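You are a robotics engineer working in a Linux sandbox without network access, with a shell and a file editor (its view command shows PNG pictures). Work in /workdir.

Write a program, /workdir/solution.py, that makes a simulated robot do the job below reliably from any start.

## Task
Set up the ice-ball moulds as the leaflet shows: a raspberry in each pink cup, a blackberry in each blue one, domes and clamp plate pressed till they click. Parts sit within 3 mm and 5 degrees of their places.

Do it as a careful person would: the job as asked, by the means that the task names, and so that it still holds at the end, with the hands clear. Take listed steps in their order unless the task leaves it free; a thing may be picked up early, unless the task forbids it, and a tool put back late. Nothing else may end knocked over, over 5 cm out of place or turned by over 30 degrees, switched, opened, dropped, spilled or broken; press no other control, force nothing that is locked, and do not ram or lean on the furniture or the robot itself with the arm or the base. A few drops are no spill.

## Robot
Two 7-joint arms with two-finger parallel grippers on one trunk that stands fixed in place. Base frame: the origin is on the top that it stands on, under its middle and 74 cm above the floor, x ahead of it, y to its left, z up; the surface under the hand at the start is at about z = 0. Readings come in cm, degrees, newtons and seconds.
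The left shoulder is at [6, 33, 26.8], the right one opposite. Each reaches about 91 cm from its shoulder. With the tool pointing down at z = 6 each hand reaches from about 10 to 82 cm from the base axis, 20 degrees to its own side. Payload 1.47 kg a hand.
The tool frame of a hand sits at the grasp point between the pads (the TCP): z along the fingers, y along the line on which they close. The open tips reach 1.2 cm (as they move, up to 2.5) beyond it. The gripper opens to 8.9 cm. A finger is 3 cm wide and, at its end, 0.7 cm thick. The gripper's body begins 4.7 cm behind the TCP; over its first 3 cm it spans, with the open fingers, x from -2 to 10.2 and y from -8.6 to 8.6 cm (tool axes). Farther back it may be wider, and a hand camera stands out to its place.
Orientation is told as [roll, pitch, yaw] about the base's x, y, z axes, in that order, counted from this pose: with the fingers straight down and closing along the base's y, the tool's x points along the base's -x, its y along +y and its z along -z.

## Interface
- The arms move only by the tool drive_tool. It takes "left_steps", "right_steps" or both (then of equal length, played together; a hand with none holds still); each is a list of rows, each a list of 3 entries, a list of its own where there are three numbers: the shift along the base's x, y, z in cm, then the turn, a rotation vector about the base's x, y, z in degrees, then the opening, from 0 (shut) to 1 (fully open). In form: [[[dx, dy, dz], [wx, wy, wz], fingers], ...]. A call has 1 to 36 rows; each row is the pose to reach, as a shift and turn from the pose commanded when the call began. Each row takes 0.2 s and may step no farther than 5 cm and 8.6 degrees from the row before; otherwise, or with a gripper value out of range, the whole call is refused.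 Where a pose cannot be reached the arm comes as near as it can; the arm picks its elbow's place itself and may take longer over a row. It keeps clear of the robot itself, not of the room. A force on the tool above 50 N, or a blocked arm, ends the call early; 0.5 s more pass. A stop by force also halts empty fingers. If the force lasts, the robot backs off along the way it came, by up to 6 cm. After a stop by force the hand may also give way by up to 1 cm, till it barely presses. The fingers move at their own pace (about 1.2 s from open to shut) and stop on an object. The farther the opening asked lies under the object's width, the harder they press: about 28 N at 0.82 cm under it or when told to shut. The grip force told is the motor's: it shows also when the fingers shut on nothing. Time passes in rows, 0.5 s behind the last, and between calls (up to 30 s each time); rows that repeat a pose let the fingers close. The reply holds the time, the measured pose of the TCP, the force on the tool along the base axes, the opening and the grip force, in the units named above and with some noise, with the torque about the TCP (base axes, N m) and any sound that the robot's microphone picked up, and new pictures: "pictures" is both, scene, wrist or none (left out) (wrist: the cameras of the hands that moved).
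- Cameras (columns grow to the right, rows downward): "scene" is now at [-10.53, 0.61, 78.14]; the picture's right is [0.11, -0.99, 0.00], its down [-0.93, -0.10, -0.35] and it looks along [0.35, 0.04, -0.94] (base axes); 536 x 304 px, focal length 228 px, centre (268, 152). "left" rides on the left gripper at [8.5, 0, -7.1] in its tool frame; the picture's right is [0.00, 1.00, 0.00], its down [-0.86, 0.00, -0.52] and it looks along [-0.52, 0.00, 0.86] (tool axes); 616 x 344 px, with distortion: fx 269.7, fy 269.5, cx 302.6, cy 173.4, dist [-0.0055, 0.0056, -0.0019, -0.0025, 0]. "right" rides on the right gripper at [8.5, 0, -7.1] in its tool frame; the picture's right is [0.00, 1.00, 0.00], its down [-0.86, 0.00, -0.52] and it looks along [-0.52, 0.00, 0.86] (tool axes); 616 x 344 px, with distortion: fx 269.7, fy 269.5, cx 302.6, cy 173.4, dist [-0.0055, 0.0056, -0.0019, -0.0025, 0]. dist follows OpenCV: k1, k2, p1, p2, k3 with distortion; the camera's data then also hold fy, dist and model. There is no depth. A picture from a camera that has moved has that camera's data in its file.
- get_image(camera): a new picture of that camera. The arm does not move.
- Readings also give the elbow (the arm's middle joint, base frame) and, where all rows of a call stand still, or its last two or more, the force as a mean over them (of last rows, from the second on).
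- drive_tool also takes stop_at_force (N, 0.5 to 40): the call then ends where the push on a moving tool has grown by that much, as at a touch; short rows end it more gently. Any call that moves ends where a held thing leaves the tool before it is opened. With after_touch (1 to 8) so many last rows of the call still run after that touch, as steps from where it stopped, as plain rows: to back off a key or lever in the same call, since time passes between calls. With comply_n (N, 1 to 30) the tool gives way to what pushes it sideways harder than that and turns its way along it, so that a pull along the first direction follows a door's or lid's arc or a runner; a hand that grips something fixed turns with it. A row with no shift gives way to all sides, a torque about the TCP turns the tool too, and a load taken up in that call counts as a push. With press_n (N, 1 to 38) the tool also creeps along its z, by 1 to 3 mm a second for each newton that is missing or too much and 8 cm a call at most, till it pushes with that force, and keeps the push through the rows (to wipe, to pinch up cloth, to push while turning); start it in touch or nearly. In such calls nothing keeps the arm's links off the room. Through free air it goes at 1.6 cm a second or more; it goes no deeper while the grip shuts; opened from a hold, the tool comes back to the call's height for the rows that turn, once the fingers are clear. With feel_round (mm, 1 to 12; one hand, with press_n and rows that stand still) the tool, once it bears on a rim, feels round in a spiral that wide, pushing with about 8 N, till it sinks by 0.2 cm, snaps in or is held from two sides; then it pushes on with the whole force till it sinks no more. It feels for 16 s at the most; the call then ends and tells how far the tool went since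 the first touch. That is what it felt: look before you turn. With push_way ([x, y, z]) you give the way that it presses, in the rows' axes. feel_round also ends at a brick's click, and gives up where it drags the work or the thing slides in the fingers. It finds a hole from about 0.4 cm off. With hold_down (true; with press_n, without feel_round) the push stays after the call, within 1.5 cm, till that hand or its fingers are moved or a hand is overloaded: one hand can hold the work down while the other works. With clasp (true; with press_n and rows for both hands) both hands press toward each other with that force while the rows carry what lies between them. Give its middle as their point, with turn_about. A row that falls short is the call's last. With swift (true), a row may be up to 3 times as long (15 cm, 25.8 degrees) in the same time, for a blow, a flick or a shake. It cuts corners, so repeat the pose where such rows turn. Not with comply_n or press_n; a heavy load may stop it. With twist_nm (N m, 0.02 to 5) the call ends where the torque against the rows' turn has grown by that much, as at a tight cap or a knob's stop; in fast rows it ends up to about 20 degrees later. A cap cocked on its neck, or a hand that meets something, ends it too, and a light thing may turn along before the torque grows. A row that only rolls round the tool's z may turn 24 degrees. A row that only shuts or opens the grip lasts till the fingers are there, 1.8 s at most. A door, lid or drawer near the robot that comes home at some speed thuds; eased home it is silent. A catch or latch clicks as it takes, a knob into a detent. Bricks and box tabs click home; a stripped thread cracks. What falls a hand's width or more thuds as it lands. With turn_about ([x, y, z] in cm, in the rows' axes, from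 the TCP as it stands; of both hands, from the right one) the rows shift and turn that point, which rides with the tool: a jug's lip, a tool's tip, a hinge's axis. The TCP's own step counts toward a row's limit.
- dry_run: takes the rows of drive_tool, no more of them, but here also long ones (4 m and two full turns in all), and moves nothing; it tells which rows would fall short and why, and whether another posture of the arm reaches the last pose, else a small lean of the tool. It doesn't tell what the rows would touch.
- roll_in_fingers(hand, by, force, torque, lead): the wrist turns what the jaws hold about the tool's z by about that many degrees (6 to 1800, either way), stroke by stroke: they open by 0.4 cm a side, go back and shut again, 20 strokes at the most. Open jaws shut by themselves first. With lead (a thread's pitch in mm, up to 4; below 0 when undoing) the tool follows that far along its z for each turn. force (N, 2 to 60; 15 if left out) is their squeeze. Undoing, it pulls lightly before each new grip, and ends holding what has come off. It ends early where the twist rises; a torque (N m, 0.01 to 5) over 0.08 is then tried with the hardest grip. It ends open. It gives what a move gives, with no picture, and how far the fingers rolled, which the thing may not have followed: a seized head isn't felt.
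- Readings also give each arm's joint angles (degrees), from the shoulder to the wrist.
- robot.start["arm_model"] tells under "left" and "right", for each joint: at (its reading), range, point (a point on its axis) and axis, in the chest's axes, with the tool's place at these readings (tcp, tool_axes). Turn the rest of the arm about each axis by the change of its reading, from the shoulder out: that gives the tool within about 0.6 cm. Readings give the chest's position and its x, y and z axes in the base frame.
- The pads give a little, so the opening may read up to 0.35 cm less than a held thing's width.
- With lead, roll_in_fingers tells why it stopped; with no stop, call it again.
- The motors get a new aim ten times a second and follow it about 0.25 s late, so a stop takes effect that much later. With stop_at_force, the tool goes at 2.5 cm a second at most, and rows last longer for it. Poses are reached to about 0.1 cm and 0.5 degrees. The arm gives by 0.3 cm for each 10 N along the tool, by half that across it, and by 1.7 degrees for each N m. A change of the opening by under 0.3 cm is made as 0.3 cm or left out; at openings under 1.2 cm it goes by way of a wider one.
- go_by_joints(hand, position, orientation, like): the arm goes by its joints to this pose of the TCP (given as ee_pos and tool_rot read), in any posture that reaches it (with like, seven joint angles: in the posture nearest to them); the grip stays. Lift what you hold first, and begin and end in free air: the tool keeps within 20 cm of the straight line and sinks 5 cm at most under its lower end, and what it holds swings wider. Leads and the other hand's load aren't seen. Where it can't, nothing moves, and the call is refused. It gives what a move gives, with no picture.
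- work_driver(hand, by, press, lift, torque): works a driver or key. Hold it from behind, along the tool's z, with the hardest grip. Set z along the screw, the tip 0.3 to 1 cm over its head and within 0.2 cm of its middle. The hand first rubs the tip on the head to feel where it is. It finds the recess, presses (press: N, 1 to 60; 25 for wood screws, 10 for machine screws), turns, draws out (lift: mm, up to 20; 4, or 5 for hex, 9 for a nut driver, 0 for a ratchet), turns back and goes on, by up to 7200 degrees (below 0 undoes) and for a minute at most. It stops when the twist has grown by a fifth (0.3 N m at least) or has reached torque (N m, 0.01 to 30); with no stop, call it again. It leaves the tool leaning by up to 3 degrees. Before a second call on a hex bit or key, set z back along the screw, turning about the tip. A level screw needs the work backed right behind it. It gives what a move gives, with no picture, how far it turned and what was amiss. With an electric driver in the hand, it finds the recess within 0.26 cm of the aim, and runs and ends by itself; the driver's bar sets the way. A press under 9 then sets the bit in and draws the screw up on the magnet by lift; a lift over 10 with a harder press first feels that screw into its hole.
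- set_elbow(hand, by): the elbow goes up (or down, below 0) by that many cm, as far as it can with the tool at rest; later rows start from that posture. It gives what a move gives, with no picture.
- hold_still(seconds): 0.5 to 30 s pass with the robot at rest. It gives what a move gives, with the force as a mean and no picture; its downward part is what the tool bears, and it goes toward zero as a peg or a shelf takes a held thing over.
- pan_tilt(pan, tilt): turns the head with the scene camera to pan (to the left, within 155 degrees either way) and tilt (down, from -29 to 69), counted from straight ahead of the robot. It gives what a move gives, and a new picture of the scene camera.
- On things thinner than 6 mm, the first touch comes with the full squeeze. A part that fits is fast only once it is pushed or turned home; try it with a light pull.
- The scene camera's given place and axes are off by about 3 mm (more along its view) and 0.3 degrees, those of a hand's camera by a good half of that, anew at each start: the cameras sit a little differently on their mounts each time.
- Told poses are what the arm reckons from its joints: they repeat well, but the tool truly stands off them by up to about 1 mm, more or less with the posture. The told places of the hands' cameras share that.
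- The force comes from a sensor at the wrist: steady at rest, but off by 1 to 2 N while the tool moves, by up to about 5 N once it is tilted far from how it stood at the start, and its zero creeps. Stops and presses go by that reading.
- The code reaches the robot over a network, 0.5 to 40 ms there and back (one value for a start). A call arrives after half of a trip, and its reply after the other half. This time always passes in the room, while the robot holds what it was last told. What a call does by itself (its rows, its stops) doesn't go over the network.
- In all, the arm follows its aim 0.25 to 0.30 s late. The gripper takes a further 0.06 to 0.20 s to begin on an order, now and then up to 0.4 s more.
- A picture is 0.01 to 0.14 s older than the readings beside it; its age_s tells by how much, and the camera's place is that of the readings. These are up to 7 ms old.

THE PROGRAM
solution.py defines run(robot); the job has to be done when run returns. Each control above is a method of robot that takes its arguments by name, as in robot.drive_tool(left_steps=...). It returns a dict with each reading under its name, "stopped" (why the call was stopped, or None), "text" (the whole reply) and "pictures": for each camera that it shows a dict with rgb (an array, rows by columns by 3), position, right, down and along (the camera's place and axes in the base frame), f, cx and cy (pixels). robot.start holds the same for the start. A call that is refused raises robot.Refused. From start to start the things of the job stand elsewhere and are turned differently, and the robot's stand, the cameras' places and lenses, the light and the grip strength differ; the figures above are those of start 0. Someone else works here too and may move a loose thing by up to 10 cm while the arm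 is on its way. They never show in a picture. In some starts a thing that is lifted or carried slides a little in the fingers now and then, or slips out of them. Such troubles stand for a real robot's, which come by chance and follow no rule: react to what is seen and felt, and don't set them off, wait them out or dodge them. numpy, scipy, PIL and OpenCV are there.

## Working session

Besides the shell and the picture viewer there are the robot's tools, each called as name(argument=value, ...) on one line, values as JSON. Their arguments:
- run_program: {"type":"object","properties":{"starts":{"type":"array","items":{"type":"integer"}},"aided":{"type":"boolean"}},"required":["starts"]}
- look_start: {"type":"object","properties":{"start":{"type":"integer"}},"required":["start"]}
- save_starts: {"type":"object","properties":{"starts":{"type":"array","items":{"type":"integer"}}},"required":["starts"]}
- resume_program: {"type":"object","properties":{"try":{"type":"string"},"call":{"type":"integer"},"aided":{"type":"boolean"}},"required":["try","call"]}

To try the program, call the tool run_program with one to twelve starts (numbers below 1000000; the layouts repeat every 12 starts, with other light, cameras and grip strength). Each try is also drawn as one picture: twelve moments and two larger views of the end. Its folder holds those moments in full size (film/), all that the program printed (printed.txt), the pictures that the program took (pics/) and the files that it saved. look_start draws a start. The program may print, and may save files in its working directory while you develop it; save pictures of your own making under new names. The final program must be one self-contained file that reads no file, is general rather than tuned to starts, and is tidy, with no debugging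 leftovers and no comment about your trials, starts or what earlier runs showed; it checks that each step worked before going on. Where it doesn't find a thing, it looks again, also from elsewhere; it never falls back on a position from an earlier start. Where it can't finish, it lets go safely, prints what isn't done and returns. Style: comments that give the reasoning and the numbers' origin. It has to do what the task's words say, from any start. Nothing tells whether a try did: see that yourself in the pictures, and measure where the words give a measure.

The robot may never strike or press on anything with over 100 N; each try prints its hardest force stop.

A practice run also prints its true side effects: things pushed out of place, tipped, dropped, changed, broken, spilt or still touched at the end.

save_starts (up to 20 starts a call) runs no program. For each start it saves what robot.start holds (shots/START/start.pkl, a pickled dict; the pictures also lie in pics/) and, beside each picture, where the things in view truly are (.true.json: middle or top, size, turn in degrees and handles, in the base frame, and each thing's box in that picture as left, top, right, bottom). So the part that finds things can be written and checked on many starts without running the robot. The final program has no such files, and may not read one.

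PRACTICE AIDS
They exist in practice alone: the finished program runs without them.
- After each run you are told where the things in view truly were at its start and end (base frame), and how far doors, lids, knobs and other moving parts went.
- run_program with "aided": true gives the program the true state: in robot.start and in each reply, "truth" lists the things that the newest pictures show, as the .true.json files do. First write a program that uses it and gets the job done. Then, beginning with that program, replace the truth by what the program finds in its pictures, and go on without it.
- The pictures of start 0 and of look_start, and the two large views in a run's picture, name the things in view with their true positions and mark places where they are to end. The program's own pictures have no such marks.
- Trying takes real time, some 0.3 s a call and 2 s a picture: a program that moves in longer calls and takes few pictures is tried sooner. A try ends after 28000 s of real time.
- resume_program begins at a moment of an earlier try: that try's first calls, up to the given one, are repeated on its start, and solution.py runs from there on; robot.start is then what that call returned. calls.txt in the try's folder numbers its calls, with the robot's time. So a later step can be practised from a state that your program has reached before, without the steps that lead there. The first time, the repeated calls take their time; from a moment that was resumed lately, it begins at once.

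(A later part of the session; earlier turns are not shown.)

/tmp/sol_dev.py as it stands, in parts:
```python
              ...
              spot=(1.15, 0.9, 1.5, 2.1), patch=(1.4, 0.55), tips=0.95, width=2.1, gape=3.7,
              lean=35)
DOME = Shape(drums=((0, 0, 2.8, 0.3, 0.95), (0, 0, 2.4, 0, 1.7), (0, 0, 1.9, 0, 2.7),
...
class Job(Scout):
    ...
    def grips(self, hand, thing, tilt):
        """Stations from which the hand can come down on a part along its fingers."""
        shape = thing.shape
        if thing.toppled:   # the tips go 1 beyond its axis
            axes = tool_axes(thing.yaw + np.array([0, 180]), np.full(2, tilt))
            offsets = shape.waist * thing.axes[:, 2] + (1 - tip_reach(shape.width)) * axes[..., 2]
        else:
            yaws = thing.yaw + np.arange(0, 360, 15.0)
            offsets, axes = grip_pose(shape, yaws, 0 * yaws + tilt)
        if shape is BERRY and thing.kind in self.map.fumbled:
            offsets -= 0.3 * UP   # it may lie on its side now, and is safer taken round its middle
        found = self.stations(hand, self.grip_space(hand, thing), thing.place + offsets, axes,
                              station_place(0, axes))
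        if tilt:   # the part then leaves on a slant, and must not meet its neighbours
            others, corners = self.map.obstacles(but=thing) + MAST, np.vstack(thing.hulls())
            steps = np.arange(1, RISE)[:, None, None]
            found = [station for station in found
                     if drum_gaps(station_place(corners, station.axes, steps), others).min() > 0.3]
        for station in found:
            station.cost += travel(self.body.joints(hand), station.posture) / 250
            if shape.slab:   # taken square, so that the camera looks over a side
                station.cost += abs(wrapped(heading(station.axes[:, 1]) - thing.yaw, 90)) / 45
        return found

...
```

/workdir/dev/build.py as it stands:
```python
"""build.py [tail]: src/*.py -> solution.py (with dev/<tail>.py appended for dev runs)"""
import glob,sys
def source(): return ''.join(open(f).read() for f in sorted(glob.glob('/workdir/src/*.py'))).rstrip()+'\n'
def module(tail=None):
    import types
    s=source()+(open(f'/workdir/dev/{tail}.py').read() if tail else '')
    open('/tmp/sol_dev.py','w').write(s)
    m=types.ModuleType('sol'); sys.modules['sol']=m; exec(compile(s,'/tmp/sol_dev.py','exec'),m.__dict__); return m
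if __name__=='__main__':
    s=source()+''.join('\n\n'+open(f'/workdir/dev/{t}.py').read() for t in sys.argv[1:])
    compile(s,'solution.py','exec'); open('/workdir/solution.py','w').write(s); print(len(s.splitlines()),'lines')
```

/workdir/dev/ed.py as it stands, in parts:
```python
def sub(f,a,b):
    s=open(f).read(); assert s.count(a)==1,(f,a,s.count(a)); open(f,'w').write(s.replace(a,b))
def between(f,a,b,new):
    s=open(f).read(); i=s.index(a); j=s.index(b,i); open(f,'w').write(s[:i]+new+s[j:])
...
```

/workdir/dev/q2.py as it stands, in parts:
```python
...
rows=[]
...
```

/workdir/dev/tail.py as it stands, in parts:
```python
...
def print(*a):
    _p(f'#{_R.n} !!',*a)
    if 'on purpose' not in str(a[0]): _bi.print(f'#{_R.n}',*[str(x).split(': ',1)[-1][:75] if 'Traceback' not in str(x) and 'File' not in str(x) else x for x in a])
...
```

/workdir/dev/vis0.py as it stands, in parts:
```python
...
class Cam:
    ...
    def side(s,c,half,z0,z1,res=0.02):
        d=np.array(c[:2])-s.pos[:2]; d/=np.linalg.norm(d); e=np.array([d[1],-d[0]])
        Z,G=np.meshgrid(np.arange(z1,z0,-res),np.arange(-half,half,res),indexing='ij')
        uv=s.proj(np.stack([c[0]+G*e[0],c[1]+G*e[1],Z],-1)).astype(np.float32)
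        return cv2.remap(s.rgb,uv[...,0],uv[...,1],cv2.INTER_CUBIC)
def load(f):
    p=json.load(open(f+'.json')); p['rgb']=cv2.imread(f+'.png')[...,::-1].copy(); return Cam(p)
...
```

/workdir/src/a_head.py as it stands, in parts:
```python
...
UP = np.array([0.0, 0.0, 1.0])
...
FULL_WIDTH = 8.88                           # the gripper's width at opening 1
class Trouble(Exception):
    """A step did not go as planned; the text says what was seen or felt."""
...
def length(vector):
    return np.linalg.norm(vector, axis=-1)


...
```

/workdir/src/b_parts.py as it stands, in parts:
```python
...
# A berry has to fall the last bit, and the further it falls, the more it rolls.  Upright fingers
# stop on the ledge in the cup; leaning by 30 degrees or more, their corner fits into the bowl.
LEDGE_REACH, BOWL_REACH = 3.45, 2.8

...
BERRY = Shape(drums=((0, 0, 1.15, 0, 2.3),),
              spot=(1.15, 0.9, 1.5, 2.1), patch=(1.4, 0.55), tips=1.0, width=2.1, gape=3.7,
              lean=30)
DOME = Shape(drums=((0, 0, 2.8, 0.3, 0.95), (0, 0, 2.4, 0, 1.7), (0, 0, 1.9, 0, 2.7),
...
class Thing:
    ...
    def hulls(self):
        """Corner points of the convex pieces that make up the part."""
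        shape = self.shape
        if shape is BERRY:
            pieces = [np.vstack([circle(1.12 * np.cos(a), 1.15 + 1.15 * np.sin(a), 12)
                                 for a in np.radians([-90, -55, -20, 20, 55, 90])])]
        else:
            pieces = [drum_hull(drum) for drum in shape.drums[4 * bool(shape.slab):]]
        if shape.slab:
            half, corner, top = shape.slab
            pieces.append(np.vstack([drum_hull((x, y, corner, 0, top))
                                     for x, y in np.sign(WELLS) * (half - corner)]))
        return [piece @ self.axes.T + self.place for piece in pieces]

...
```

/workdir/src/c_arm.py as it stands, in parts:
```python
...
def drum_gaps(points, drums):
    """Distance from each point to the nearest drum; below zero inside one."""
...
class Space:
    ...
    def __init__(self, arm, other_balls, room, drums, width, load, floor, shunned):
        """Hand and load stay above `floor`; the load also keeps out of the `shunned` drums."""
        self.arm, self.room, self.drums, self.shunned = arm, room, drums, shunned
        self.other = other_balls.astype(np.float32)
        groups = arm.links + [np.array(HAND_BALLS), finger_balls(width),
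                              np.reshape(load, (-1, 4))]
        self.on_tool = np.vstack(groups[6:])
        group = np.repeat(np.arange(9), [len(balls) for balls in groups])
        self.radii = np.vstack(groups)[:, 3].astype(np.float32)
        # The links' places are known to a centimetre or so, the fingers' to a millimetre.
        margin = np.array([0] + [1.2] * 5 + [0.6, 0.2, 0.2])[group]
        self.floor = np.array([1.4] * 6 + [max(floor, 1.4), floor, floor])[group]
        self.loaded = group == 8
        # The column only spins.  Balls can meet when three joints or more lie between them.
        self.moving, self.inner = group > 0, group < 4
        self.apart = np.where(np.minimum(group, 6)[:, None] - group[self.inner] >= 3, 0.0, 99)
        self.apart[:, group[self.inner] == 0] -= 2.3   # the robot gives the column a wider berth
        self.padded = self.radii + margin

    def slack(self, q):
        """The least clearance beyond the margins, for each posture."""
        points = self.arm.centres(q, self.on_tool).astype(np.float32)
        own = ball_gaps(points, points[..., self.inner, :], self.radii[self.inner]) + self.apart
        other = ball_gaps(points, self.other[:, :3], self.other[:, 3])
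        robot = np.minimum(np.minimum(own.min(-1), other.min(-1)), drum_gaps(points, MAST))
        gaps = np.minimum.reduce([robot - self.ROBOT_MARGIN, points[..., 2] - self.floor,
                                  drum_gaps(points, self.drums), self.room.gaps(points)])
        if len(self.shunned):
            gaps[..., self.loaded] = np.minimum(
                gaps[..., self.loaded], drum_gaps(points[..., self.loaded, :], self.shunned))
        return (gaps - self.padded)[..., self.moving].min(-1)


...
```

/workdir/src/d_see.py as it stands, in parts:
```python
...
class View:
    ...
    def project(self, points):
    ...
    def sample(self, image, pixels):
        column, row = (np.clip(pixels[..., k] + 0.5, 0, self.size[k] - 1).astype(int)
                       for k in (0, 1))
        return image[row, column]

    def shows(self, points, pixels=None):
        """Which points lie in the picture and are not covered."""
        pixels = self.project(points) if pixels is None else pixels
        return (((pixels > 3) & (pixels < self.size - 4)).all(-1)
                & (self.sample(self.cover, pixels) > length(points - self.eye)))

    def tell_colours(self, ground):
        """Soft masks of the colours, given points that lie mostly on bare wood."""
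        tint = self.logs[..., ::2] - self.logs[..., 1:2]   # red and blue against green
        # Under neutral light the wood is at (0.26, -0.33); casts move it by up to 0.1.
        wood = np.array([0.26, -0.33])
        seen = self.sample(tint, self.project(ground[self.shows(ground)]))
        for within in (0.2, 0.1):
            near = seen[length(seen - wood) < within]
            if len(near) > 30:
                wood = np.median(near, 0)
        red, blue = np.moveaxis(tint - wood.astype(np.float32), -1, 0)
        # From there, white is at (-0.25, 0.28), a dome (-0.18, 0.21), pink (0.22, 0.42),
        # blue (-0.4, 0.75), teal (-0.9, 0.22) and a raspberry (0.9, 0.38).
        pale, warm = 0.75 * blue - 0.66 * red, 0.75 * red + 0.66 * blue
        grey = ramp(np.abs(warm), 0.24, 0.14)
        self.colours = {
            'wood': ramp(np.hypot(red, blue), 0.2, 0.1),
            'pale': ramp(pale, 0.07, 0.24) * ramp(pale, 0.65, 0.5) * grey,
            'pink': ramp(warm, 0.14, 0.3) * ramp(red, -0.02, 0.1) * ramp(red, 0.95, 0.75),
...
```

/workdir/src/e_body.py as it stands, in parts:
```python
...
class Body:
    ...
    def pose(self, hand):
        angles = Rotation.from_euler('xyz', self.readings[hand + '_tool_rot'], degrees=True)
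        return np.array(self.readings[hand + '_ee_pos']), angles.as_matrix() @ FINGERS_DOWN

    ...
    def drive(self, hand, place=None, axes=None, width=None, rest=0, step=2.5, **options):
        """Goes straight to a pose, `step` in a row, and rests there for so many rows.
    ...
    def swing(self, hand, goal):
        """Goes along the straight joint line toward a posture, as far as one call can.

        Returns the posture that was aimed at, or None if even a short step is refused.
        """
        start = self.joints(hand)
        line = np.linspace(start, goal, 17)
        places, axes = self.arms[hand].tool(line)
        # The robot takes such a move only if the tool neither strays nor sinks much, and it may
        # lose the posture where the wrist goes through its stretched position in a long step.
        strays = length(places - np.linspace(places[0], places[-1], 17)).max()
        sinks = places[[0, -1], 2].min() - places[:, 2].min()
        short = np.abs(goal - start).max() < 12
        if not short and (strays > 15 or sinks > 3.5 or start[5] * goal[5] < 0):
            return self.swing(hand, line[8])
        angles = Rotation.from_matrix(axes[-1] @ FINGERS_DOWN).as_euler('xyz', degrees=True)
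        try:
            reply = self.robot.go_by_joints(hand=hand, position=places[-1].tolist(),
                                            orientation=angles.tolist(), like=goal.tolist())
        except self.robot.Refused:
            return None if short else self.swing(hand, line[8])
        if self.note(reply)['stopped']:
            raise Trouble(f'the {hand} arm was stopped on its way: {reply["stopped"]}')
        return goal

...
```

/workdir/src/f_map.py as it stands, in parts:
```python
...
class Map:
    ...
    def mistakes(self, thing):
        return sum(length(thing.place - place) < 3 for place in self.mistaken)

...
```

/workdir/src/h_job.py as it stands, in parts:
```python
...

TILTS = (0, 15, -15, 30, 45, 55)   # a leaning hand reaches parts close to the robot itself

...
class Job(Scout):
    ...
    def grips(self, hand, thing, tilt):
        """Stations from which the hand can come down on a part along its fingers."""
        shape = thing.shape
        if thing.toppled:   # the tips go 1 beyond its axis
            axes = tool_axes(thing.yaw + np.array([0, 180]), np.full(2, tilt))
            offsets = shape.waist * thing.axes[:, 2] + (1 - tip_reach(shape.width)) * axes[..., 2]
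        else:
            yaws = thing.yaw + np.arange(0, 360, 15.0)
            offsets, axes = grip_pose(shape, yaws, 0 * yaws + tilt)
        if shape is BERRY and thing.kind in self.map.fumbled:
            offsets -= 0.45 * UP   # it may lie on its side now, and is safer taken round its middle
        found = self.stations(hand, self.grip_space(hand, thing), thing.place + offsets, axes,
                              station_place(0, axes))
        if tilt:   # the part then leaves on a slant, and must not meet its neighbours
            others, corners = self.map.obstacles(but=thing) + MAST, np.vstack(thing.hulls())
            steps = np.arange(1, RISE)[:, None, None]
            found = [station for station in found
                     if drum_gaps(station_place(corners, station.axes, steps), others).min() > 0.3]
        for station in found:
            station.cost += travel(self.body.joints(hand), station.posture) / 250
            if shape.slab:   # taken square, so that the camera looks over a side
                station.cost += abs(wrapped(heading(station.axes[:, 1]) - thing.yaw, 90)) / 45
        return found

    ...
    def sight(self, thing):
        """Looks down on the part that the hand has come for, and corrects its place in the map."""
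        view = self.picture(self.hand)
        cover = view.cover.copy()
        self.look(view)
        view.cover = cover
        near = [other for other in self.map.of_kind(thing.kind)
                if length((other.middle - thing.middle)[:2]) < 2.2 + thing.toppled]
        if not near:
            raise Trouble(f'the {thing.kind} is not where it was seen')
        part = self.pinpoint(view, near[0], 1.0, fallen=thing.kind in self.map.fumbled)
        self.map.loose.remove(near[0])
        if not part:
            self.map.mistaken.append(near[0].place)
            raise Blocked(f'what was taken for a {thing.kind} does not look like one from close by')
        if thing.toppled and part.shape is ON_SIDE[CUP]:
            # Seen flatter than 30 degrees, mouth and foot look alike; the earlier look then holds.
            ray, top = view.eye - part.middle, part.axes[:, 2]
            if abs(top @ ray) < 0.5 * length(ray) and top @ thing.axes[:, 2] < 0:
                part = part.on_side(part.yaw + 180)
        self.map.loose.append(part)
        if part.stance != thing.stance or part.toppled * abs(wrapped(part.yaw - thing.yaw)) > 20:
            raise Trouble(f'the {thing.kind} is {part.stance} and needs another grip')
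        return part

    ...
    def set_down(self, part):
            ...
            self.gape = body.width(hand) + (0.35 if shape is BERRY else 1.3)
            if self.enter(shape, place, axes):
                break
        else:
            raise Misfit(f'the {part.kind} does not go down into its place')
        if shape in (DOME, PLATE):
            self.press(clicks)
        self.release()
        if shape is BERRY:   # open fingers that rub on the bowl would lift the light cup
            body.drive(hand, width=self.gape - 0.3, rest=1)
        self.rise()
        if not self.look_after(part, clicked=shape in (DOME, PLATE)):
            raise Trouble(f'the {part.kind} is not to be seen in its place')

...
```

```bash
cd /workdir; cat > /tmp/e.py <<'E'
exec(open('/workdir/dev/ed.py').read())
between(D,"        # Under neutral light the wood is at","        red, blue = np.moveaxis(tint",
'''        # Under neutral light the wood is at (0.26, -0.33), but a cast may move it by 0.3.  Nothing
        # on the table is yellower, so the search for it begins with the yellowest twentieth.
        seen = np.vstack([self.sample(tint, self.project(ground[self.shows(ground)])),
                          (0.26, -0.33)])
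        wood = seen[np.argsort(seen[:, 1])[len(seen) // 20]]
        for within in (0.15, 0.1):
            near = seen[length(seen - wood) < within]
            wood = np.median(near, 0) if len(near) else wood
''')
sub(J,'''        if not near:
            raise Trouble(f'the {thing.kind} is not where it was seen')
''','''        if not near:   # someone may have moved it; missed here twice, it needs another view
            self.map.mistaken.append(thing.place)
            trouble = Blocked if self.map.mistakes(thing) > 1 else Trouble
            raise trouble(f'the {thing.kind} is not where it was seen')
''')
E
cat dev/ed.py; python3 /tmp/e.py; grep -n "def tell_colours" -A 16 src/d_see.py; python3 - <<'E'
import pickle,numpy as np
R=pickle.load(open('/tmp/g1.pkl','rb')); L=lambda v:np.linalg.norm(v,axis=-1)
for r in sorted(R,key=lambda r:-r[6]):
    if r[6]>3.5 and not (r[7] and 'left the tool' in r[7]): print(r[0][:3],r[0][9:],r[1],r[2][0],f'{r[6]:.0f}','from',r[3].round().astype(int),'like',r[4].round().astype(int),'off',(r[5]-r[4]).round().astype(int),'r',round(L(r[8][:2])),'z',round(r[8][2]))
E
```

```text
def sub(f,a,b):
    s=open(f).read(); assert s.count(a)==1,(f,a,s.count(a)); open(f,'w').write(s.replace(a,b))
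def between(f,a,b,new):
    s=open(f).read(); i=s.index(a); j=s.index(b,i); open(f,'w').write(s[:i]+new+s[j:])
H,P,A,D,B,M,G,J=['/workdir/src/'+n+'.py' for n in 'a_head b_parts c_arm d_see e_body f_map g_scout h_job'.split()]; T='/workdir/dev/tail.py'
98:    def tell_colours(self, ground):
99-        """Soft masks of the colours, given points that lie mostly on bare wood."""
100-        tint = self.logs[..., ::2] - self.logs[..., 1:2]   # red and blue against green
101-        # Under neutral light the wood is at (0.26, -0.33), but a cast may move it by 0.3.  Nothing
102-        # on the table is yellower, so the search for it begins with the yellowest twentieth.
103-        seen = np.vstack([self.sample(tint, self.project(ground[self.shows(ground)])),
104-                          (0.26, -0.33)])
105-        wood = seen[np.argsort(seen[:, 1])[len(seen) // 20]]
106-        for within in (0.15, 0.1):
107-            near = seen[length(seen - wood) < within]
108-            wood = np.median(near, 0) if len(near) else wood
109-        red, blue = np.moveaxis(tint - wood.astype(np.float32), -1, 0)
110-        # From there, white is at (-0.25, 0.28), a dome (-0.18, 0.21), pink (0.22, 0.42),
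111-        # blue (-0.4, 0.75), teal (-0.9, 0.22) and a raspberry (0.9, 0.38).
112-        pale, warm = 0.75 * blue - 0.66 * red, 0.75 * red + 0.66 * blue
113-        grey = ramp(np.abs(warm), 0.24, 0.14)
114-        self.colours = {
034 35 313 r 44 from [-105  -22   -4  112   -1   90    2] like [-98 -50  -6  81  -2 146  -7] off [164   1  12  -2   4   6 175] r 3 z 32
053 102 299 r 34 from [-106  -22   -3  112   -1   90    1] like [-74 -50  -3  83  -2 146   1] off [ -6  20   3  29  -9 -47  -9] r 2 z 31
045 69 552 l 26 from [-34 -50   0 115   0 120  74] like [-74 -38  -3 123 -68  29  47] off [-87  -7  37 -26 -55 -69  88] r 46 z 37
034 28 193 l 24 from [   0  -50    0  115    0  120 -116] like [  4 -22   6 111  68  23 -85] off [111 -21 -56 -28  43 -68 -86] r 54 z 36
045 69 455 l 18 from [-28 -45   4 130 109 -83 -46] like [-82 -30   1 148  -6 -70  -8] off [ -29  -29   19   -4  175  114 -149] r 37 z 41
045 61 53 l 16 from [106 -22   3 112   1  90  -1] like [ 79 -49   1  64   3 164 -45] off [-40   1  -8   1 -15  -3 -60] r 10 z 34
051 90 60 r 9 from [-106  -22   -3  112   -1   90    1] like [-62 -49  -4  89   0 137  25] off [-24   1   3   0   4   0 -20] r 6 z 30
037 49 53 l 7 from [106 -22   3 112   1  90  -1] like [ 79 -49   1  64   4 164 -46] off [17  0  3  1  6 -2 25] r 9 z 34
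045 60 87 l 5 from [ 32   1  -1 142 151 -56 -31] like [-41   1   4 145 135 -46 -52] off [ 37   0 -37   0   1   1  -1] r 30 z -14
053 104 22 l 5 from [ 33  -3   5 135   3  62   7] like [-46   0   2 133  14  57  42] off [ 36   0 -36   0   0   0   0] r 39 z -14
053 96 101 l 5 from [ 21   1  -6 143 148 -56 -41] like [-42   0   3 145 138 -48 -49] off [ 35   0 -36   0   1   0  -1] r 28 z -14
051 92 21 l 5 from [ 32  -2   6 135   3  62   7] like [-46   0   2 133  14  57  43] off [ 35   0 -35   0   0   0   0] r 39 z -14
037 48 96 l 5 from [ 26   2   2 138 149 -59 -35] like [-41   1   4 144 135 -46 -53] off [ 33   0 -33   0   1   0  -1] r 30 z -14
035 36 105 l 4 from [ 27   3   5 141 151 -56 -32] like [-41   0   4 145 135 -45 -53] off [ 32   0 -33   0   0   0  -1] r 30 z -14
035 42 148 l 4 from [-21   2   6 141 124 -30 -79] like [ 20   0 -20 145  44 -14 -22] off [-32   0  32   0  -2   0   2] r 52 z -7
053 99 166 r 4 from [ -8   0  43 142 -65  -4   4] like [  10    1   -6  148 -116  -36   56] off [-32   0  32   0  -1   0   1] r 36 z -14
037 48 132 l 4 from [ 61   6   3 130 130 -66 -19] like [ -7  -1  -4 140   1 -49  28] off [ 29   0 -29   0   0   0   0] r 58 z 16
037 52 156 l 4 from [   4   -4   -5  149 -136  -45   55] like [ -53   -1   -5  145 -135  -44   56] off [ 29   0 -29   0   0   0   0] r 30 z -14
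034 31 214 r 4 from [ 79   4  -2 159  25 -29 -10] like [ 12   0   2 152 -96 -52  16] off [ 29   0 -29   0   0   0   0] r 38 z -7
037 54 155 l 4 from [-22   1   6 141 126 -30 -81] like [ 19  -2 -20 145  45 -13 -24] off [-28   0  28   0  -2   0   2] r 52 z -6
053 105 86 r 4 from [116 -50   2 115   1 120  59] like [167 -50   0 115   0 120 167] off [-10   0   3   0   2   0  -7] r 14 z 19
037 56 22 l 4 from [  6  -5  -1 133   7  65  22] like [-46   0   2 134  14  57  42] off [ 27   0 -27   0   0   0   0] r 39 z -14
053 104 228 l 4 from [  8  -1   3 165  -6 -29   2] like [-39   0  11 161  28 -29 -13] off [ 26   0 -27   0  -2   0   1] r 46 z -12
045 68 72 l 4 from [-13  -3 -13 138  -1  44 -21] like [ -6   1  46 134  -1  45 -20] off [ 26   0 -26   0   0   0  -1] r 43 z -14
035 45 101 r 4 from [ 78 -50  -4 138 -14 115  14] like [145 -50   0 115   0 120 167] off [-9  0  3  0  2  0 -6] r 14 z 19
034 33 348 l 4 from [-55   0 -11 158  41 -26 -20] like [-80   0  15 157  43 -26 -22] off [ 25   0 -25   0   0   0   0] r 46 z -12
```

```bash
cd /workdir; python3 - <<'E'
import pickle,numpy as np
R=pickle.load(open('/tmp/g1.pkl','rb')); L=lambda v:np.linalg.norm(v,axis=-1)
d=np.array([r[6] if not (r[7] and 'left the tool' in r[7]) else 0 for r in R]); r_=np.array([L(r[8][:2]) for r in R]); z=np.array([r[8][2] for r in R])
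st=np.array([np.abs(r[4]-r[3]) for r in R])
for a,b in((0,5),(5,10),(10,13),(13,16),(16,20),(20,25)):
    m=(r_>=a)&(r_<b)&(z>10); print('r',a,b,m.sum(),'dev>5.5',(d[m]>5.5).sum(),'refused',(d[m]<0).sum(),'z',z[m].round()[:12])
m=(r_<14)&(z<=10); print('low',m.sum(),r_[m].round()[:10],z[m].round()[:10])
w=st[:,4:6].max(1)
for a,b in((0,30),(30,50),(50,60),(60,70),(70,80),(80,90),(90,120),(120,400)):
    m=(w>=a)&(w<b)&(r_>13); print('wrist step',a,b,m.sum(),'dev>5.5',(d[m]>5.5).sum(),'refused',(d[m]<0).sum())
E
```

```text
r 0 5 10 dev>5.5 2 refused 0 z [32. 34. 31. 34. 32. 30. 29. 26. 32. 31.]
r 5 10 16 dev>5.5 3 refused 1 z [29. 28. 30. 30. 30. 28. 27. 34. 28. 34. 32. 12.]
r 10 13 15 dev>5.5 0 refused 0 z [38. 25. 25. 25. 25. 25. 26. 28. 25. 24. 32. 25.]
r 13 16 287 dev>5.5 0 refused 1 z [19. 19. 19. 19. 19. 19. 19. 19. 19. 24. 19. 19.]
r 16 20 98 dev>5.5 0 refused 0 z [17. 15. 26. 19. 14. 17. 18. 27. 24. 25. 19. 18.]
r 20 25 47 dev>5.5 0 refused 0 z [18. 21. 12. 28. 24. 26. 20. 20. 23. 14. 14. 21.]
low 3 [14. 12. 14.] [  6.   6. -10.]
wrist step 0 30 4110 dev>5.5 0 refused 22
wrist step 30 50 921 dev>5.5 0 refused 6
wrist step 50 60 218 dev>5.5 0 refused 2
wrist step 60 70 156 dev>5.5 0 refused 7
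wrist step 70 80 107 dev>5.5 0 refused 1
wrist step 80 90 60 dev>5.5 0 refused 0
wrist step 90 120 72 dev>5.5 3 refused 0
wrist step 120 400 25 dev>5.5 0 refused 1
```

```bash
cd /workdir; cat > /tmp/e.py <<'E'
exec(open('/workdir/dev/ed.py').read())
sub(A,"        self.loaded = group == 8\n","        self.fingers, self.loaded = group == 7, group == 8\n")
sub(A,'''        return (gaps - self.padded)[..., self.moving].min(-1)
''','''        # Sent to a place straight above its shoulder, the arm may take it from any side.
        overhead = drum_gaps(points[..., self.fingers, :].mean(-2),
                             [(*self.arm.shoulder[:2], 11, self.arm.shoulder[2] + 10, 200)])
        return np.minimum((gaps - self.padded)[..., self.moving].min(-1), overhead)
''')
between(B,"        # The robot takes such a move only if","        strays = length","""        # The robot takes such a move only if the tool neither strays nor sinks much, and it may
        # lose the posture where the wrist goes through its stretched position, or a long way.
""")
sub(B,'''        short = np.abs(goal - start).max() < 12
        if not short and (strays > 15 or sinks > 3.5 or start[5] * goal[5] < 0):
''','''        flips = start[5] * goal[5] < 0 or np.abs(goal - start)[4:6].max() > 70
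        short = np.abs(goal - start).max() < 12
        if not short and (strays > 15 or sinks > 3.5 or flips):
''')
E
python3 /tmp/e.py; python3 dev/build.py; cat dev/p2.py | head -40
```

```text
2075 lines
"""benchmark of loaded routes on the 12 layouts (kinematic stand-in)"""
exec(open('dev/fake.py').read().split("for s in map")[0])
def bench(s):
    rb=Rb(); rb.start=st=pickle.load(open(f'shots/{s}/start.pkl','rb')); J=Job(rb); b=J.body; m=J.map
    m.room.find_leaflet([b.view(c,m.room) for c in st['pictures']]); m.room.find_table([b.view(c,m.room) for c in ('scene','left','right')])
    L=layout(s%12); m.tray=[t for t in L if t.kind=='tray'][0]; m.loose=[t for t in L if t.kind!='tray']
    b.readings=dict(st); tr=[]
    def swing(h,q):
        if J.holds(h): tr.append(np.linspace(b.joints(h),q,12))
        b.readings[h+'_joint angles']=q; return q
    b.swing=swing
    for h in HANDS: J.park(h)
    out=[]
    for part in STEPS:
        if not m.of_kind(part.kind): m.laid.append(part); continue
        try:
            seat=m.seated(part); h,th,g=J.choose(seat); J.hand=h; J.take(h); b.readings[h+'_gripper_width']=th.shape.gape; J.go(h,g.posture)
            m.loose.remove(th); J.held=held=in_frame(th,g.place,g.axes); J.source=(g,th); b.readings[h+'_gripper_width']=th.shape.width; tr.clear(); t0=time.process_time()
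            J.carry(seat); t=time.process_time()-t0
            P,A=b.arms[h].tool(np.vstack(tr)); P=P+A@held.place; d=length(np.diff(P,axis=0))
            out.append((s,part.kind,h,len(tr),P[:,2].max(),d.sum(),length(P[-1]-P[0]),(d*P[1:,2]).sum()/100,np.degrees(np.arccos((A@held.axes)[:,2,2].min().clip(-1,1))),sum(np.abs(q[-1]-q[0]).max()/50+.8 for q in tr),t))
        except Trouble as e: print(s,part.kind,e)
        m.laid.append(part); J.held=None
    return out
if __name__=='__main__':
    from multiprocessing import Pool
    R=sum(Pool(2).map(bench,range(int(sys.argv[1]) if len(sys.argv)>1 else 12)),[]); X=np.array([r[3:] for r in R],float)
    print(len(R),'segs top len direct len*z tilt T cpu'); print('mean',X.mean(0).round(1)); print('p90 ',np.percentile(X,90,axis=0).round(1)); print('max ',X.max(0).round(1))
    for r in sorted(R,key=lambda r:-r[7])[:10]: print(*r[:4],np.round(r[4:],0))
```

```bash
cd /workdir; cat dev/q9.py; python3 dev/q9.py 053 | tail -60
```

```text
import sys,io,contextlib
with contextlib.redirect_stdout(io.StringIO()): exec(open('dev/q2.py').read())
for t in sorted({r[0] for r in rows}):
    R=[r for r in rows if r[0]==t and 3.5<r[5]<7 and np.hypot(*r[4])<1]
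    if not R: continue
    D=np.array([r[4] for r in R]); T=np.array([r[10]>5 for r in R]); E=np.array([r[8] for r in R])
    print('tilt',t,'n',len(R),'before mean',D.mean(0).round(2),'sd',D.std(0).round(2),'z',np.mean([r[5] for r in R]).round(2),'| toppled',T.sum(),[(tuple(map(float,r[4])),tuple(map(float,r[8])),r[10]) for r in R if r[10]>5])
    print('    upright: after mean',E[~T].mean(0).round(2),'sd',E[~T].std(0).round(2),'max',np.hypot(*E[~T].T).max().round(2) if (~T).any() else '', ' |before| hist',np.histogram(np.hypot(*D[~T].T),[0,.05,.12,.17,.25,1])[0],' toppled',np.histogram(np.hypot(*D[T].T),[0,.05,.12,.17,.25,1])[0])
tilt 35 n 40 before mean [-0.01 -0.01] sd [0.09 0.07] z 4.94 | toppled 14 [((0.0, 0.0), (0.1, 0.1), 94), ((0.0, 0.1), (0.1, 0.1), 94), ((-0.2, -0.2), (0.0, -0.2), 115), ((0.0, 0.0), (-0.3, 0.1), 64), ((-0.1, 0.0), (0.2, 0.1), 64), ((0.0, -0.1), (-0.4, -0.1), 76), ((0.1, -0.0), (0.0, 0.0), 64), ((0.0, 0.0), (0.2, 0.1), 65), ((0.0, 0.0), (0.1, -0.0), 94), ((-0.0, 0.1), (0.1, -0.3), 86), ((0.0, 0.0), (-0.2, -0.5), 136), ((0.0, 0.0), (-0.1, 0.2), 87), ((-0.2, -0.1), (-0.0, 0.1), 111), ((0.0, -0.1), (-0.3, 0.0), 80)]
    upright: after mean [-0.03  0.01] sd [0.07 0.06] max 0.14  |before| hist [ 7  6 11  2  0]  toppled [6 6 0 1 1]
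tilt 45 n 5 before mean [ 0.08 -0.02] sd [0.07 0.04] z 4.92 | toppled 5 [((0.0, 0.0), (0.1, -0.0), 180), ((0.1, -0.1), (-0.1, 0.1), 119), ((0.0, 0.0), (0.1, 0.2), 96), ((0.1, 0.0), (0.4, -0.1), 64), ((0.2, 0.0), (-0.3, 0.1), 82)]
    upright: after mean [nan nan] sd [nan nan] max   |before| hist [0 0 0 0 0]  toppled [2 1 1 1 0]/workdir/dev/q9.py:8: RuntimeWarning: Mean of empty slice.
  print('    upright: after mean',E[~T].mean(0).round(2),'sd',E[~T].std(0).round(2),'max',np.hypot(*E[~T].T).max().round(2) if (~T).any() else '', ' |before| hist',np.histogram(np.hypot(*D[~T].T),[0,.05,.12,.17,.25,1])[0],' toppled',np.histogram(np.hypot(*D[T].T),[0,.05,.12,.17,.25,1])[0])
numpy/_core/_methods.py:136: RuntimeWarning: invalid value encountered in divide
  ret = um.true_divide(
numpy/_core/_methods.py:222: RuntimeWarning: Degrees of freedom <= 0 for slice
  ret = _var(a, axis=axis, dtype=dtype, out=out, ddof=ddof,
numpy/_core/_methods.py:180: RuntimeWarning: invalid value encountered in divide
  arrmean = um.true_divide(arrmean, div, out=arrmean,
numpy/_core/_methods.py:211: RuntimeWarning: invalid value encountered in divide
  ret = um.true_divide(
```

```bash
cd /workdir; cat dev/q2.py; cat > dev/q11.py <<'E'
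"""the release of berries: widths and grip forces after opening, re-closing and rising"""
exec(open('dev/logs.py').read().split("if __name__=='__main__' and len")[0])
import glob
for run in sorted(g for a in sys.argv[1:] for g in glob.glob(f'runs/{a}_*')):
    L=load(run[5:])
    for n in range(3,len(L)-5):
        name,kw,rep=L[n]
        if name!='drive_tool' or isinstance(rep,str): continue
        h='left' if 'left_steps' in kw else 'right'; rows=kw[h+'_steps']; w=rows[-1][2]*FULL_WIDTH
        prev=L[n-1]
        if len(rows)==3 and 2.15<w<2.65 and rep[h+'_ee_pos'][2]<6 and not isinstance(prev[2],str) and 'stop_at_force' not in kw and len(L[n+1][1].get(h+'_steps',[]))==2 and L[n+1][1][h+'_steps'][0][2]*FULL_WIDTH<w:
            t=[r[2]['truth'] for r in L[n:n+6] if not isinstance(r[2],str) and r[2].get('pictures') and 'truth' in r[2]]
            p=np.array(rep[h+'_ee_pos']); b=min([x for x in t[0] if 'berry' in x['name']],key=lambda x:length(np.array(x['centre'][:2])-p[:2])) if t and any('berry' in x['name'] for x in t[0]) else {}
            print(run[9:],n,' | '.join(f"{L[k][2][h+'_gripper_width']:.2f} {L[k][2][h+'_finger_force']:4.1f}" for k in range(n-1,n+3)),'Fz',[L[k][2][h+'_ft_force'][2] for k in range(n-1,n+2)],'tilt',b.get('tilt',0),b.get('centre',[0,0,0])[2])
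E
python3 dev/q11.py 053
```

```text
exec(open('dev/logs.py').read().split("if __name__=='__main__' and len")[0])
import glob,re
rows=[]
for run in sorted(g for a in sys.argv[1:] for g in glob.glob(f'runs/{a}_*')):
    L=load(run[5:]); D=open(run+'/detail.txt').read()
    for m in re.finditer(r'#(\d+) seated (\w+berry) (\w+) shown (\S+) colour (\S+)',D):
        n=int(m[1]); k=max(i for i in range(n) if not isinstance(L[i][2],str) and L[i][2].get('pictures'))
        h=hand_of(L[n][1]); g=re.findall(r'gentle \w+berry (\w+) over (\S+)',D[:m.start()])
        def near(r,P,name): 
            c=[t for t in r['truth'] if name in t['name'] and 'dish' not in t['name']]
            return min(c,key=lambda t:np.hypot(*(np.array(t['centre'])-P)[:2]))
        try: P=np.array(L[n][2][h+'_ee_pos']); A=Rotation.from_euler('xyz',L[k][2][h+'_tool_rot'],degrees=True).as_matrix()@FINGERS_DOWN; P=P+2.5*A[:,2]; b0=near(L[k][2],P,'berry'); b1=near(L[n][2],P,'berry'); c=near(L[n][2],P,'cup')
        except ValueError: print(run[-2:],n,'no truth',m[3]); continue
        F=np.array([np.cross(A[:,1],UP),A[:,1]])[:,:2]
        d=lambda b:np.round(F@(np.array(b['centre'])-c['centre'])[:2],1)
        rows.append((round(np.degrees(np.arcsin(A[2,0]))/5)*5,run[-2:],n,m[2][:4],d(b0),b0['centre'][2],b0['tilt'],'->',d(b1),b1['centre'][2],b1['tilt'],'col',m[5],g and g[-1][0][0],g and round(float(g[-1][1])+.4,2)))
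rows.sort(key=lambda r:r[:3])
for t in sorted({r[0] for r in rows}):
    R=[r for r in rows if r[0]==t]; print('tilt',t,'n',len(R),'toppled',sum(r[10]>5 for r in R),'off',sum(np.hypot(*r[8])>.29 for r in R),'touch',[r[-1] for r in R if r[-2]=='T'],'mincol',min(r[12] for r in R))
    for r in R:
        if r[10]>5 or np.hypot(*r[8])>.2 or r[6]>2: print('   ',*r[1:])
start100 135 2.12  0.7 | 2.45  0.1 | 2.07  0.0 | 2.07  0.0 Fz [0.4, 0.5, 0.5] tilt 0 2.3
start100 167 2.04  1.3 | 2.36  0.0 | 1.92  0.2 | 1.92  0.0 Fz [0.5, 0.5, 0.6] tilt 180 2.3
start100 203 2.07  1.1 | 2.36  0.1 | 2.01  0.1 | 2.01  0.1 Fz [-0.8, -0.6, -0.6] tilt 0 2.3
start100 232 2.07  0.6 | 2.40  0.1 | 1.96  0.1 | 1.96  0.0 Fz [-1.3, -1.5, -1.1] tilt 0 2.3
start101 132 2.11  1.5 | 2.44  0.0 | 2.09  0.0 | 2.09  0.0 Fz [-0.2, 0.9, 0.0] tilt 0 2.3
start101 170 2.09  0.8 | 2.39  0.0 | 2.04  0.1 | 2.04  0.1 Fz [-0.2, 0.5, 0.1] tilt 0 2.3
start101 214 1.96  1.3 | 2.32  0.1 | 1.92  0.1 | 1.92  0.1 Fz [0.3, 0.7, 0.4] tilt 0 2.3
start101 251 2.09  0.4 | 2.39  0.1 | 2.09  0.0 | 2.09  0.1 Fz [0.4, 0.2, 0.3] tilt 0 2.3
start102 134 2.04  1.1 | 2.35  0.0 | 1.93  0.5 | 1.93  0.1 Fz [0.1, 0.4, 0.0] tilt 94 2.1
start102 165 1.96  1.6 | 2.24  0.0 | 1.88  0.3 | 1.88  0.2 Fz [-0.3, -0.2, -0.1] tilt 94 2.1
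start102 203 2.07  1.4 | 2.41  0.2 | 1.88  4.4 | 1.88  4.0 Fz [0.1, 0.9, 0.2] tilt 115 2.1
start102 245 1.99  1.4 | 2.32  0.1 | 1.85  4.8 | 1.85  5.3 Fz [0.8, 1.0, 0.9] tilt 119 2.1
start103 147 2.05  1.4 | 2.31  0.1 | 1.85  4.6 | 1.85  4.4 Fz [0.4, 1.5, 0.2] tilt 64 2.2
start103 179 2.01  1.3 | 2.38  0.1 | 1.91  4.6 | 1.91  5.4 Fz [2.3, 2.7, 1.8] tilt 64 2.2
start103 218 1.95  1.3 | 2.24  0.2 | 1.91  1.7 | 1.91  1.2 Fz [0.2, 0.4, 0.3] tilt 0 2.3
start103 262 1.95  1.0 | 2.24  0.2 | 1.91  1.0 | 1.91  1.1 Fz [0.1, 0.3, 0.2] tilt 96 2.2
start104 123 2.07  0.8 | 2.41  0.0 | 2.00  0.1 | 2.00  0.0 Fz [-0.3, 0.3, 0.1] tilt 0 2.3
start104 160 1.96  1.5 | 2.33  0.1 | 1.89  0.9 | 1.89  0.8 Fz [-0.3, -0.1, -0.1] tilt 76 2.2
start104 198 2.00  1.3 | 2.33  0.1 | 1.96  0.1 | 1.96  0.1 Fz [-0.2, 0.0, 0.0] tilt 0 2.3
start104 237 2.11  1.3 | 2.41  0.2 | 1.89  3.4 | 2.11  0.1 Fz [0.2, 0.0, 1.9] tilt 64 2.2
start105 145 2.15  0.3 | 2.49  0.1 | 2.12  0.2 | 2.12  0.0 Fz [-0.1, -0.4, 0.2] tilt 0 2.3
start105 172 2.12  1.5 | 2.44  0.1 | 2.03  0.1 | 2.03  0.0 Fz [-0.2, -0.8, -0.3] tilt 0 2.3
start105 218 2.00  0.9 | 2.35  0.0 | 1.91  0.0 | 1.91  0.0 Fz [0.1, 0.3, 0.3] tilt 1 2.2
start105 250 2.12  1.1 | 2.52  0.0 | 2.00  0.1 | 2.00  0.0 Fz [-0.5, 0.1, -0.2] tilt 0 2.3
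start106 137 2.01  1.0 | 2.36  0.1 | 1.89  0.2 | 1.89  0.3 Fz [-0.6, -0.2, -0.5] tilt 64 2.2
start106 168 2.08  1.0 | 2.39  0.1 | 2.05  0.1 | 2.05  0.0 Fz [-0.6, 0.3, -0.5] tilt 0 2.3
start106 211 2.01  0.6 | 2.33  0.0 | 1.89  4.7 | 1.89  4.4 Fz [0.1, -0.2, 0.2] tilt 65 2.2
start106 249 2.05  1.0 | 2.36  0.1 | 1.92  0.0 | 1.92  0.0 Fz [-0.5, -0.1, -0.5] tilt 0 2.3
start107 118 2.05  1.7 | 2.36  0.0 | 1.92  0.0 | 1.92  0.1 Fz [0.4, 0.9, 0.7] tilt 0 2.3
start107 154 2.08  1.6 | 2.45  0.2 | 2.05  0.2 | 2.05  0.0 Fz [-1.9, 0.4, -1.7] tilt 0 2.3
start107 198 2.08  1.4 | 2.39  0.1 | 2.05  0.0 | 2.05  0.1 Fz [-1.8, -1.8, -1.9] tilt 0 2.3
start107 236 1.95  1.0 | 2.23  0.1 | 1.89  0.9 | 1.89  0.8 Fz [1.0, 1.2, 1.2] tilt 94 2.1
start96 143 2.12  1.1 | 2.44  0.0 | 1.88  1.2 | 1.88  1.5 Fz [0.0, 1.3, 0.2] tilt 86 2.2
start97 141 2.08  1.3 | 2.35  0.1 | 2.00  0.0 | 2.00  0.1 Fz [-1.0, -0.7, -1.0] tilt 0 2.3
start97 180 2.05  1.5 | 2.35  0.0 | 1.88  4.4 | 1.88  4.0 Fz [-0.5, -1.0, -0.8] tilt 136 2.3
start97 219 1.95  1.0 | 2.27  0.0 | 1.88  0.5 | 1.88  1.0 Fz [1.0, 0.4, 0.5] tilt 0 2.3
start97 262 2.00  0.4 | 2.35  0.0 | 1.88  0.1 | 1.88  0.1 Fz [0.4, 0.3, 0.2] tilt 0 2.3
start98 130 2.00  1.5 | 2.36  0.1 | 1.84  3.0 | 1.84  3.1 Fz [-0.2, 0.0, -0.2] tilt 87 2.2
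start98 175 2.00  1.2 | 2.36  0.1 | 1.92  0.8 | 1.92  0.7 Fz [0.1, 0.3, 0.2] tilt 111 2.2
start98 209 1.96  1.8 | 2.28  0.0 | 1.88  0.0 | 1.88  0.1 Fz [-0.3, -0.1, 0.1] tilt 0 2.3
start98 243 2.08  1.0 | 2.32  0.1 | 1.88  3.6 | 1.88  3.9 Fz [0.1, -0.1, 0.0] tilt 82 2.2
start99 134 1.97  1.6 | 2.28  0.0 | 1.84  5.2 | 1.84  5.0 Fz [1.8, 2.0, 2.3] tilt 80 2.2
start99 173 2.04  0.8 | 2.31  0.0 | 1.90  0.0 | 1.90  0.0 Fz [1.0, 1.0, 1.0] tilt 0 2.3
start99 211 2.07  1.1 | 2.35  0.0 | 1.84  2.1 | 2.07  0.0 Fz [-1.8, -2.4, -1.6] tilt 0 2.3
start99 248 2.04  1.7 | 2.35  0.1 | 2.01  0.1 | 2.01  0.1 Fz [0.3, 0.5, -0.1] tilt 0 2.3
```

```bash
cd /workdir; python3 dev/q11.py 045 037 | awk '{ if ($(NF-1)>5 || $10>0.25 || $13>0.25) print; n++ } END {print n}'; echo; python3 dev/q11.py 051 | awk '{ if ($(NF-1)>5 || $10>0.25 || $13>0.25) print; n++ } END {print n}'; diff <(sed -n '/^def grip_pose/,/^def station/p' dev/src_050/h_job.py) <(sed -n '/^def grip_pose/,/^def station/p' src/h_job.py); ls dev; python3 dev/q2.py 045 037
```

```text
start49 218 1.96  1.2 | 2.37  0.1 | 2.05  0.0 | 2.05  0.1 Fz [-0.7, -0.7, -0.6] tilt 94 2.1
start58 123 1.98  0.3 | 2.36  0.0 | 2.09  0.0 | 2.09  0.0 Fz [-0.1, 0.0, -0.1] tilt 64 2.2
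start60 241 1.95  1.7 | 2.37  0.1 | 1.95  0.0 | 1.95  0.0 Fz [1.1, 1.2, 1.2] tilt 64 2.2
start65 155 1.99  0.3 | 2.35  0.1 | 2.08  0.0 | 2.08  0.1 Fz [0.0, 0.4, 0.8] tilt 64 2.2
88

start87 242 2.28  1.7 | 2.64  0.2 | 2.33  0.1 | 2.33  0.1 Fz [-0.9, -0.9, -0.8] tilt 78 2.2
start89 381 2.05  1.0 | 2.40  0.0 | 2.11  0.1 | 2.11  0.0 Fz [0.8, 0.5, 0.6] tilt 92 2.1
46
ba.py
build.py
c1.py
chk.py
drop.py
dump.py
e1.py
e2.py
e3.py
e4.py
e5.py
ed.py
ends.py
f1.py
f2.py
f3.py
f4.py
f5.py
fake.py
final_050.py
g1.py
h1.py
h2.py
inh.py
k1.py
k2.py
kin0.py
l1.py
logs.py
m1.py
m2.py
m3.py
m4.py
m5.py
m6.py
m7.py
mont.py
p1.py
p2.py
probe.py
q1.py
q10.py
q11.py
q2.py
q3.py
q4.py
q5.py
q6.py
q7.py
q8.py
q9.py
r1.py
r2.py
replay.py
res.py
s1.py
s10.py
s11.py
s12.py
s13.py
s2.py
s3.py
s4.py
s5.py
s6.py
s7.py
s8.py
s9.py
sol_035_tail.py
src_037
src_044
src_050
t1.py
t2.py
t3.py
t4.py
t5.py
t6.py
t7.py
tail.py
tilts.py
v1.py
vis0.py
w1.py
w2.py
w3.py
w4.py
x_berry.py
x_head.py
x_joint.py
xlib.py
tilt 30 n 88 toppled 5 off 3 touch [] mincol 0.00
    49 222 rasp [-0.1 -0. ] 5.1 0 -> [-0.   0.1] 2.1 94 col 1.00 F -0.02
    58 127 rasp [0.  0.1] 5.2 0 -> [0.5 0.1] 2.2 64 col 1.00 F 0.04
    60 245 blac [-0.1 -0.1] 5.1 0 -> [0. 0.] 2.2 64 col 0.68 F 0.03
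    61 179 blac [-0.1 -0. ] 2.2 64 -> [-0.1 -0. ] 2.2 64 col 0.89 F 0.05
    62 243 blac [-34.3  -1.1] 1.6 0 -> [-34.3  -1. ] 1.6 0 col 0.00 F 0.05
    65 159 rasp [-0.1  0.1] 5.2 0 -> [0.4 0.1] 2.2 64 col 1.00 F -0.07
tilt 45 n 4 toppled 0 off 1 touch [] mincol 0.00
    50 236 blac [-7.5  4.3] 2.3 0 -> [-7.5  4.3] 2.3 0 col 0.00 F -0.03
```

```bash
cd /workdir; ls runs/053_start96 runs/ | head -20; grep -h "choose" runs/053_*/detail.txt | grep -o "tilt -\?[0-9]*" | sort | uniq -c; grep -h "choose" runs/045_*/detail.txt | grep -o "tilt -\?[0-9]*" | sort | uniq -c; cat dev/q10.py; python3 dev/q10.py 053 045 | tail -12; grep -h '!!' runs/053_*/detail.txt | cut -d' ' -f3- | sort | uniq -c
```

```text
runs/:
002_start9
003_start2
004_start2
005_start2
006_start2
007_start2
009_start2
010_start2
010_start4
010_start5
011_start2
012_start2
013_start2
014_start2
015_start2
016_start2
017_start2
018_start2
019_start2
     33 tilt -15
     62 tilt 0
      6 tilt 15
      6 tilt 30
     57 tilt 35
     11 tilt 45
      1 tilt 55
     36 tilt -15
      1 tilt -30
     65 tilt 0
      6 tilt 15
     69 tilt 30
      8 tilt 45
      2 tilt 55
"""where the fingers' corner stood against the true berry at each close"""
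exec(open('dev/logs.py').read().split("if __name__=='__main__' and len")[0])
import glob,re
rows=[]
for run in sorted(g for a in sys.argv[1:] for g in glob.glob(f'runs/{a}_*')):
    L=load(run[5:]); D=open(run+'/detail.txt').read()
    for m in re.finditer(r'#(\d+) closed ask (\S+) (\S+) (\S+) (\w+)',D):
        if not 1.7<float(m[2])<2.3 or m[2]=='1.89': continue
        n=int(m[1]); h=hand_of(L[n][1]); k=max(i for i in range(n) if not isinstance(L[i][2],str) and L[i][2].get('pictures'))
        r=L[n][2]; P=np.array(r[h+'_ee_pos']); A=Rotation.from_euler('xyz',r[h+'_tool_rot'],degrees=True).as_matrix()@FINGERS_DOWN
        C=P+A@(-1.5,0,tip_reach(2.1)); c=[t for t in L[k][2]['truth'] if 'berry' in t['name'] and 'dish' not in t['name']]
        if not c: continue
        b=min(c,key=lambda t:length(np.array(t['centre'])-C)); F=np.array([np.cross(A[:,1],UP),A[:,1]])
        d=F@(C-b['centre']); rel=wrapped(b['yaw']-heading(A[:,1]),45)
        S=[(L[i][2][h+'_gripper_width'],L[i][2][h+'_finger_force'],L[i][2][h+'_ft_force'][2]) for i in range(k+1,n+1)]
        rows.append((round(np.degrees(np.arcsin(A[2,0]))),run[-2:],n,round(d[0],2),round(d[1],2),round(C[2]-b['centre'][2]+1.15,2),b['tilt'],round(rel),float(m[2]),float(m[3]),float(m[4]),m[5],max(s[1] for s in S),max(s[2] for s in S)-S[0][2]))
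for t in sorted({r[0] for r in rows}):
    R=[r for r in rows if r[0]==t and abs(r[3])<1]
    if not R: continue
    X=np.array([r[3:6] for r in R]); print('tilt',t,len(R),'corner x,y,h mean',X.mean(0).round(2),'sd',X.std(0).round(2),'widths',np.percentile([r[9] for r in R],[0,10,50,90]).round(2))
    for r in R:
        if r[11]!='True' or r[9]<1.93 or r[12]>2.6: print('   ',*[round(x,2) if isinstance(x,float) else x for x in r[1:]])
tilt 30 60 corner x,y,h mean [ 0.38 -0.02  0.95] sd [0.08 0.07 0.11] widths [1.8  1.96 2.04 2.12]
    61 203 0.47 -0.04 1.05 0 22 1.91 1.9 1.4 True 1.4 0.2
    69 207 0.39 0.03 0.93 0 -15 1.76 1.8 1.1 True 1.5 0.2
tilt 35 40 corner x,y,h mean [0.22 0.02 0.88] sd [0.08 0.07 0.07] widths [1.95 1.96 2.05 2.12]
tilt 45 8 corner x,y,h mean [0.   0.03 0.94] sd [0.07 0.07 0.07] widths [1.95 1.98 2.06 2.11]
      1 END t=1019 cpu 86
      1 END t=611 cpu 34
      1 END t=615 cpu 35
      1 END t=616 cpu 45
      1 END t=621 cpu 36
      1 END t=639 cpu 40
      1 END t=641 cpu 47
      1 END t=651 cpu 41
      1 END t=662 cpu 43
      1 END t=664 cpu 39
      1 END t=706 cpu 51
      1 END t=799 cpu 62
      1 Stopped, as the blackberry could not be put in its place.  Not done: blackberry, raspberry, blackberry, dome, dome, dome, dome, clamp plate.
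     16 blackberry: the blackberry is not where it was seen
      1 blue cup: the blue cup is not where it was seen
      1 clamp plate: the clamp plate does not go down into its place
      1 dome: the dome does not go down into its place
      4 dome: the dome is not between the fingers
      2 dome: the dome is not where it was seen
      1 dome: the right arm was stopped on its way: stopped (right hand): the force on the tool passed its limit at 54 N (the readings are from after the stop); the commanded pose is now the measured one
      1 raspberry: no free way was found for the right arm
      1 raspberry: the right hand does not get there
```

```bash
cd /workdir; cat > /tmp/e.py <<'E'
exec(open('/workdir/dev/ed.py').read())
sub(P,"leaning by 30 degrees or more, their corner fits into the bowl.\nLEDGE_REACH, BOWL_REACH = 3.45, 2.8","leaning by 35 degrees or more, their corner fits into the bowl.\nLEDGE_REACH, BOWL_REACH = 3.45, 2.55")
sub(P,"lean=30)","lean=35)")
sub(J,"TILTS = (0, 15, -15, 30, 45, 55)   # a leaning hand reaches parts close to the robot itself","TILTS = (0, 15, -15, 30, 35, 45, 55)   # a leaning hand reaches parts close to the robot itself")
sub(J,"offsets -= 0.45 * UP   # it","offsets -= 0.3 * UP   # it")
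sub(J,'''        if shape is BERRY:   # open fingers that rub on the bowl would lift the light cup
''','''        if shape is BERRY:
            # Open fingers that rub on the bowl would lift the light cup, so they close again as
            # soon as they are above the berry's steep sides.
            body.drive(hand, body.pose(hand)[0] + 0.3 * UP)
''')
E
python3 /tmp/e.py; python3 dev/build.py; python3 dev/p2.py 12 2>&1 | tail -16; python3 dev/build.py tail
```

```text
2078 lines
154 segs top len direct len*z tilt T cpu
mean [ 1.6 11.9 36.3 29.4  4.2  5.6  2.8  0.4]
p90  [ 3.  15.5 58.8 44.3  6.7 16.8  4.7  1.8]
max  [  6.   42.6 152.7  56.4  43.2  61.6   9.3   5.9]
0 blackberry left 3 [ 43. 153.  46.  43.  38.   8.   6.]
9 blue cup right 4 [ 42. 114.  48.  29.  17.   7.   2.]
0 raspberry right 6 [ 29. 108.  29.  22.  62.   9.   3.]
6 raspberry left 3 [21. 68. 52. 10.  5.  4.  1.]
9 blue cup right 4 [13. 76. 47.  9. 12.  9.  4.]
8 blackberry left 2 [17. 58. 37.  8. 13.  3.  0.]
3 raspberry left 3 [14. 69. 53.  8. 33.  6.  4.]
10 blackberry right 2 [10. 78. 40.  8. 13.  4.  4.]
11 raspberry left 3 [20. 49. 28.  8. 20.  5.  0.]
2 blackberry right 2 [16. 65. 38.  8. 38.  4.  4.]
2151 lines
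```

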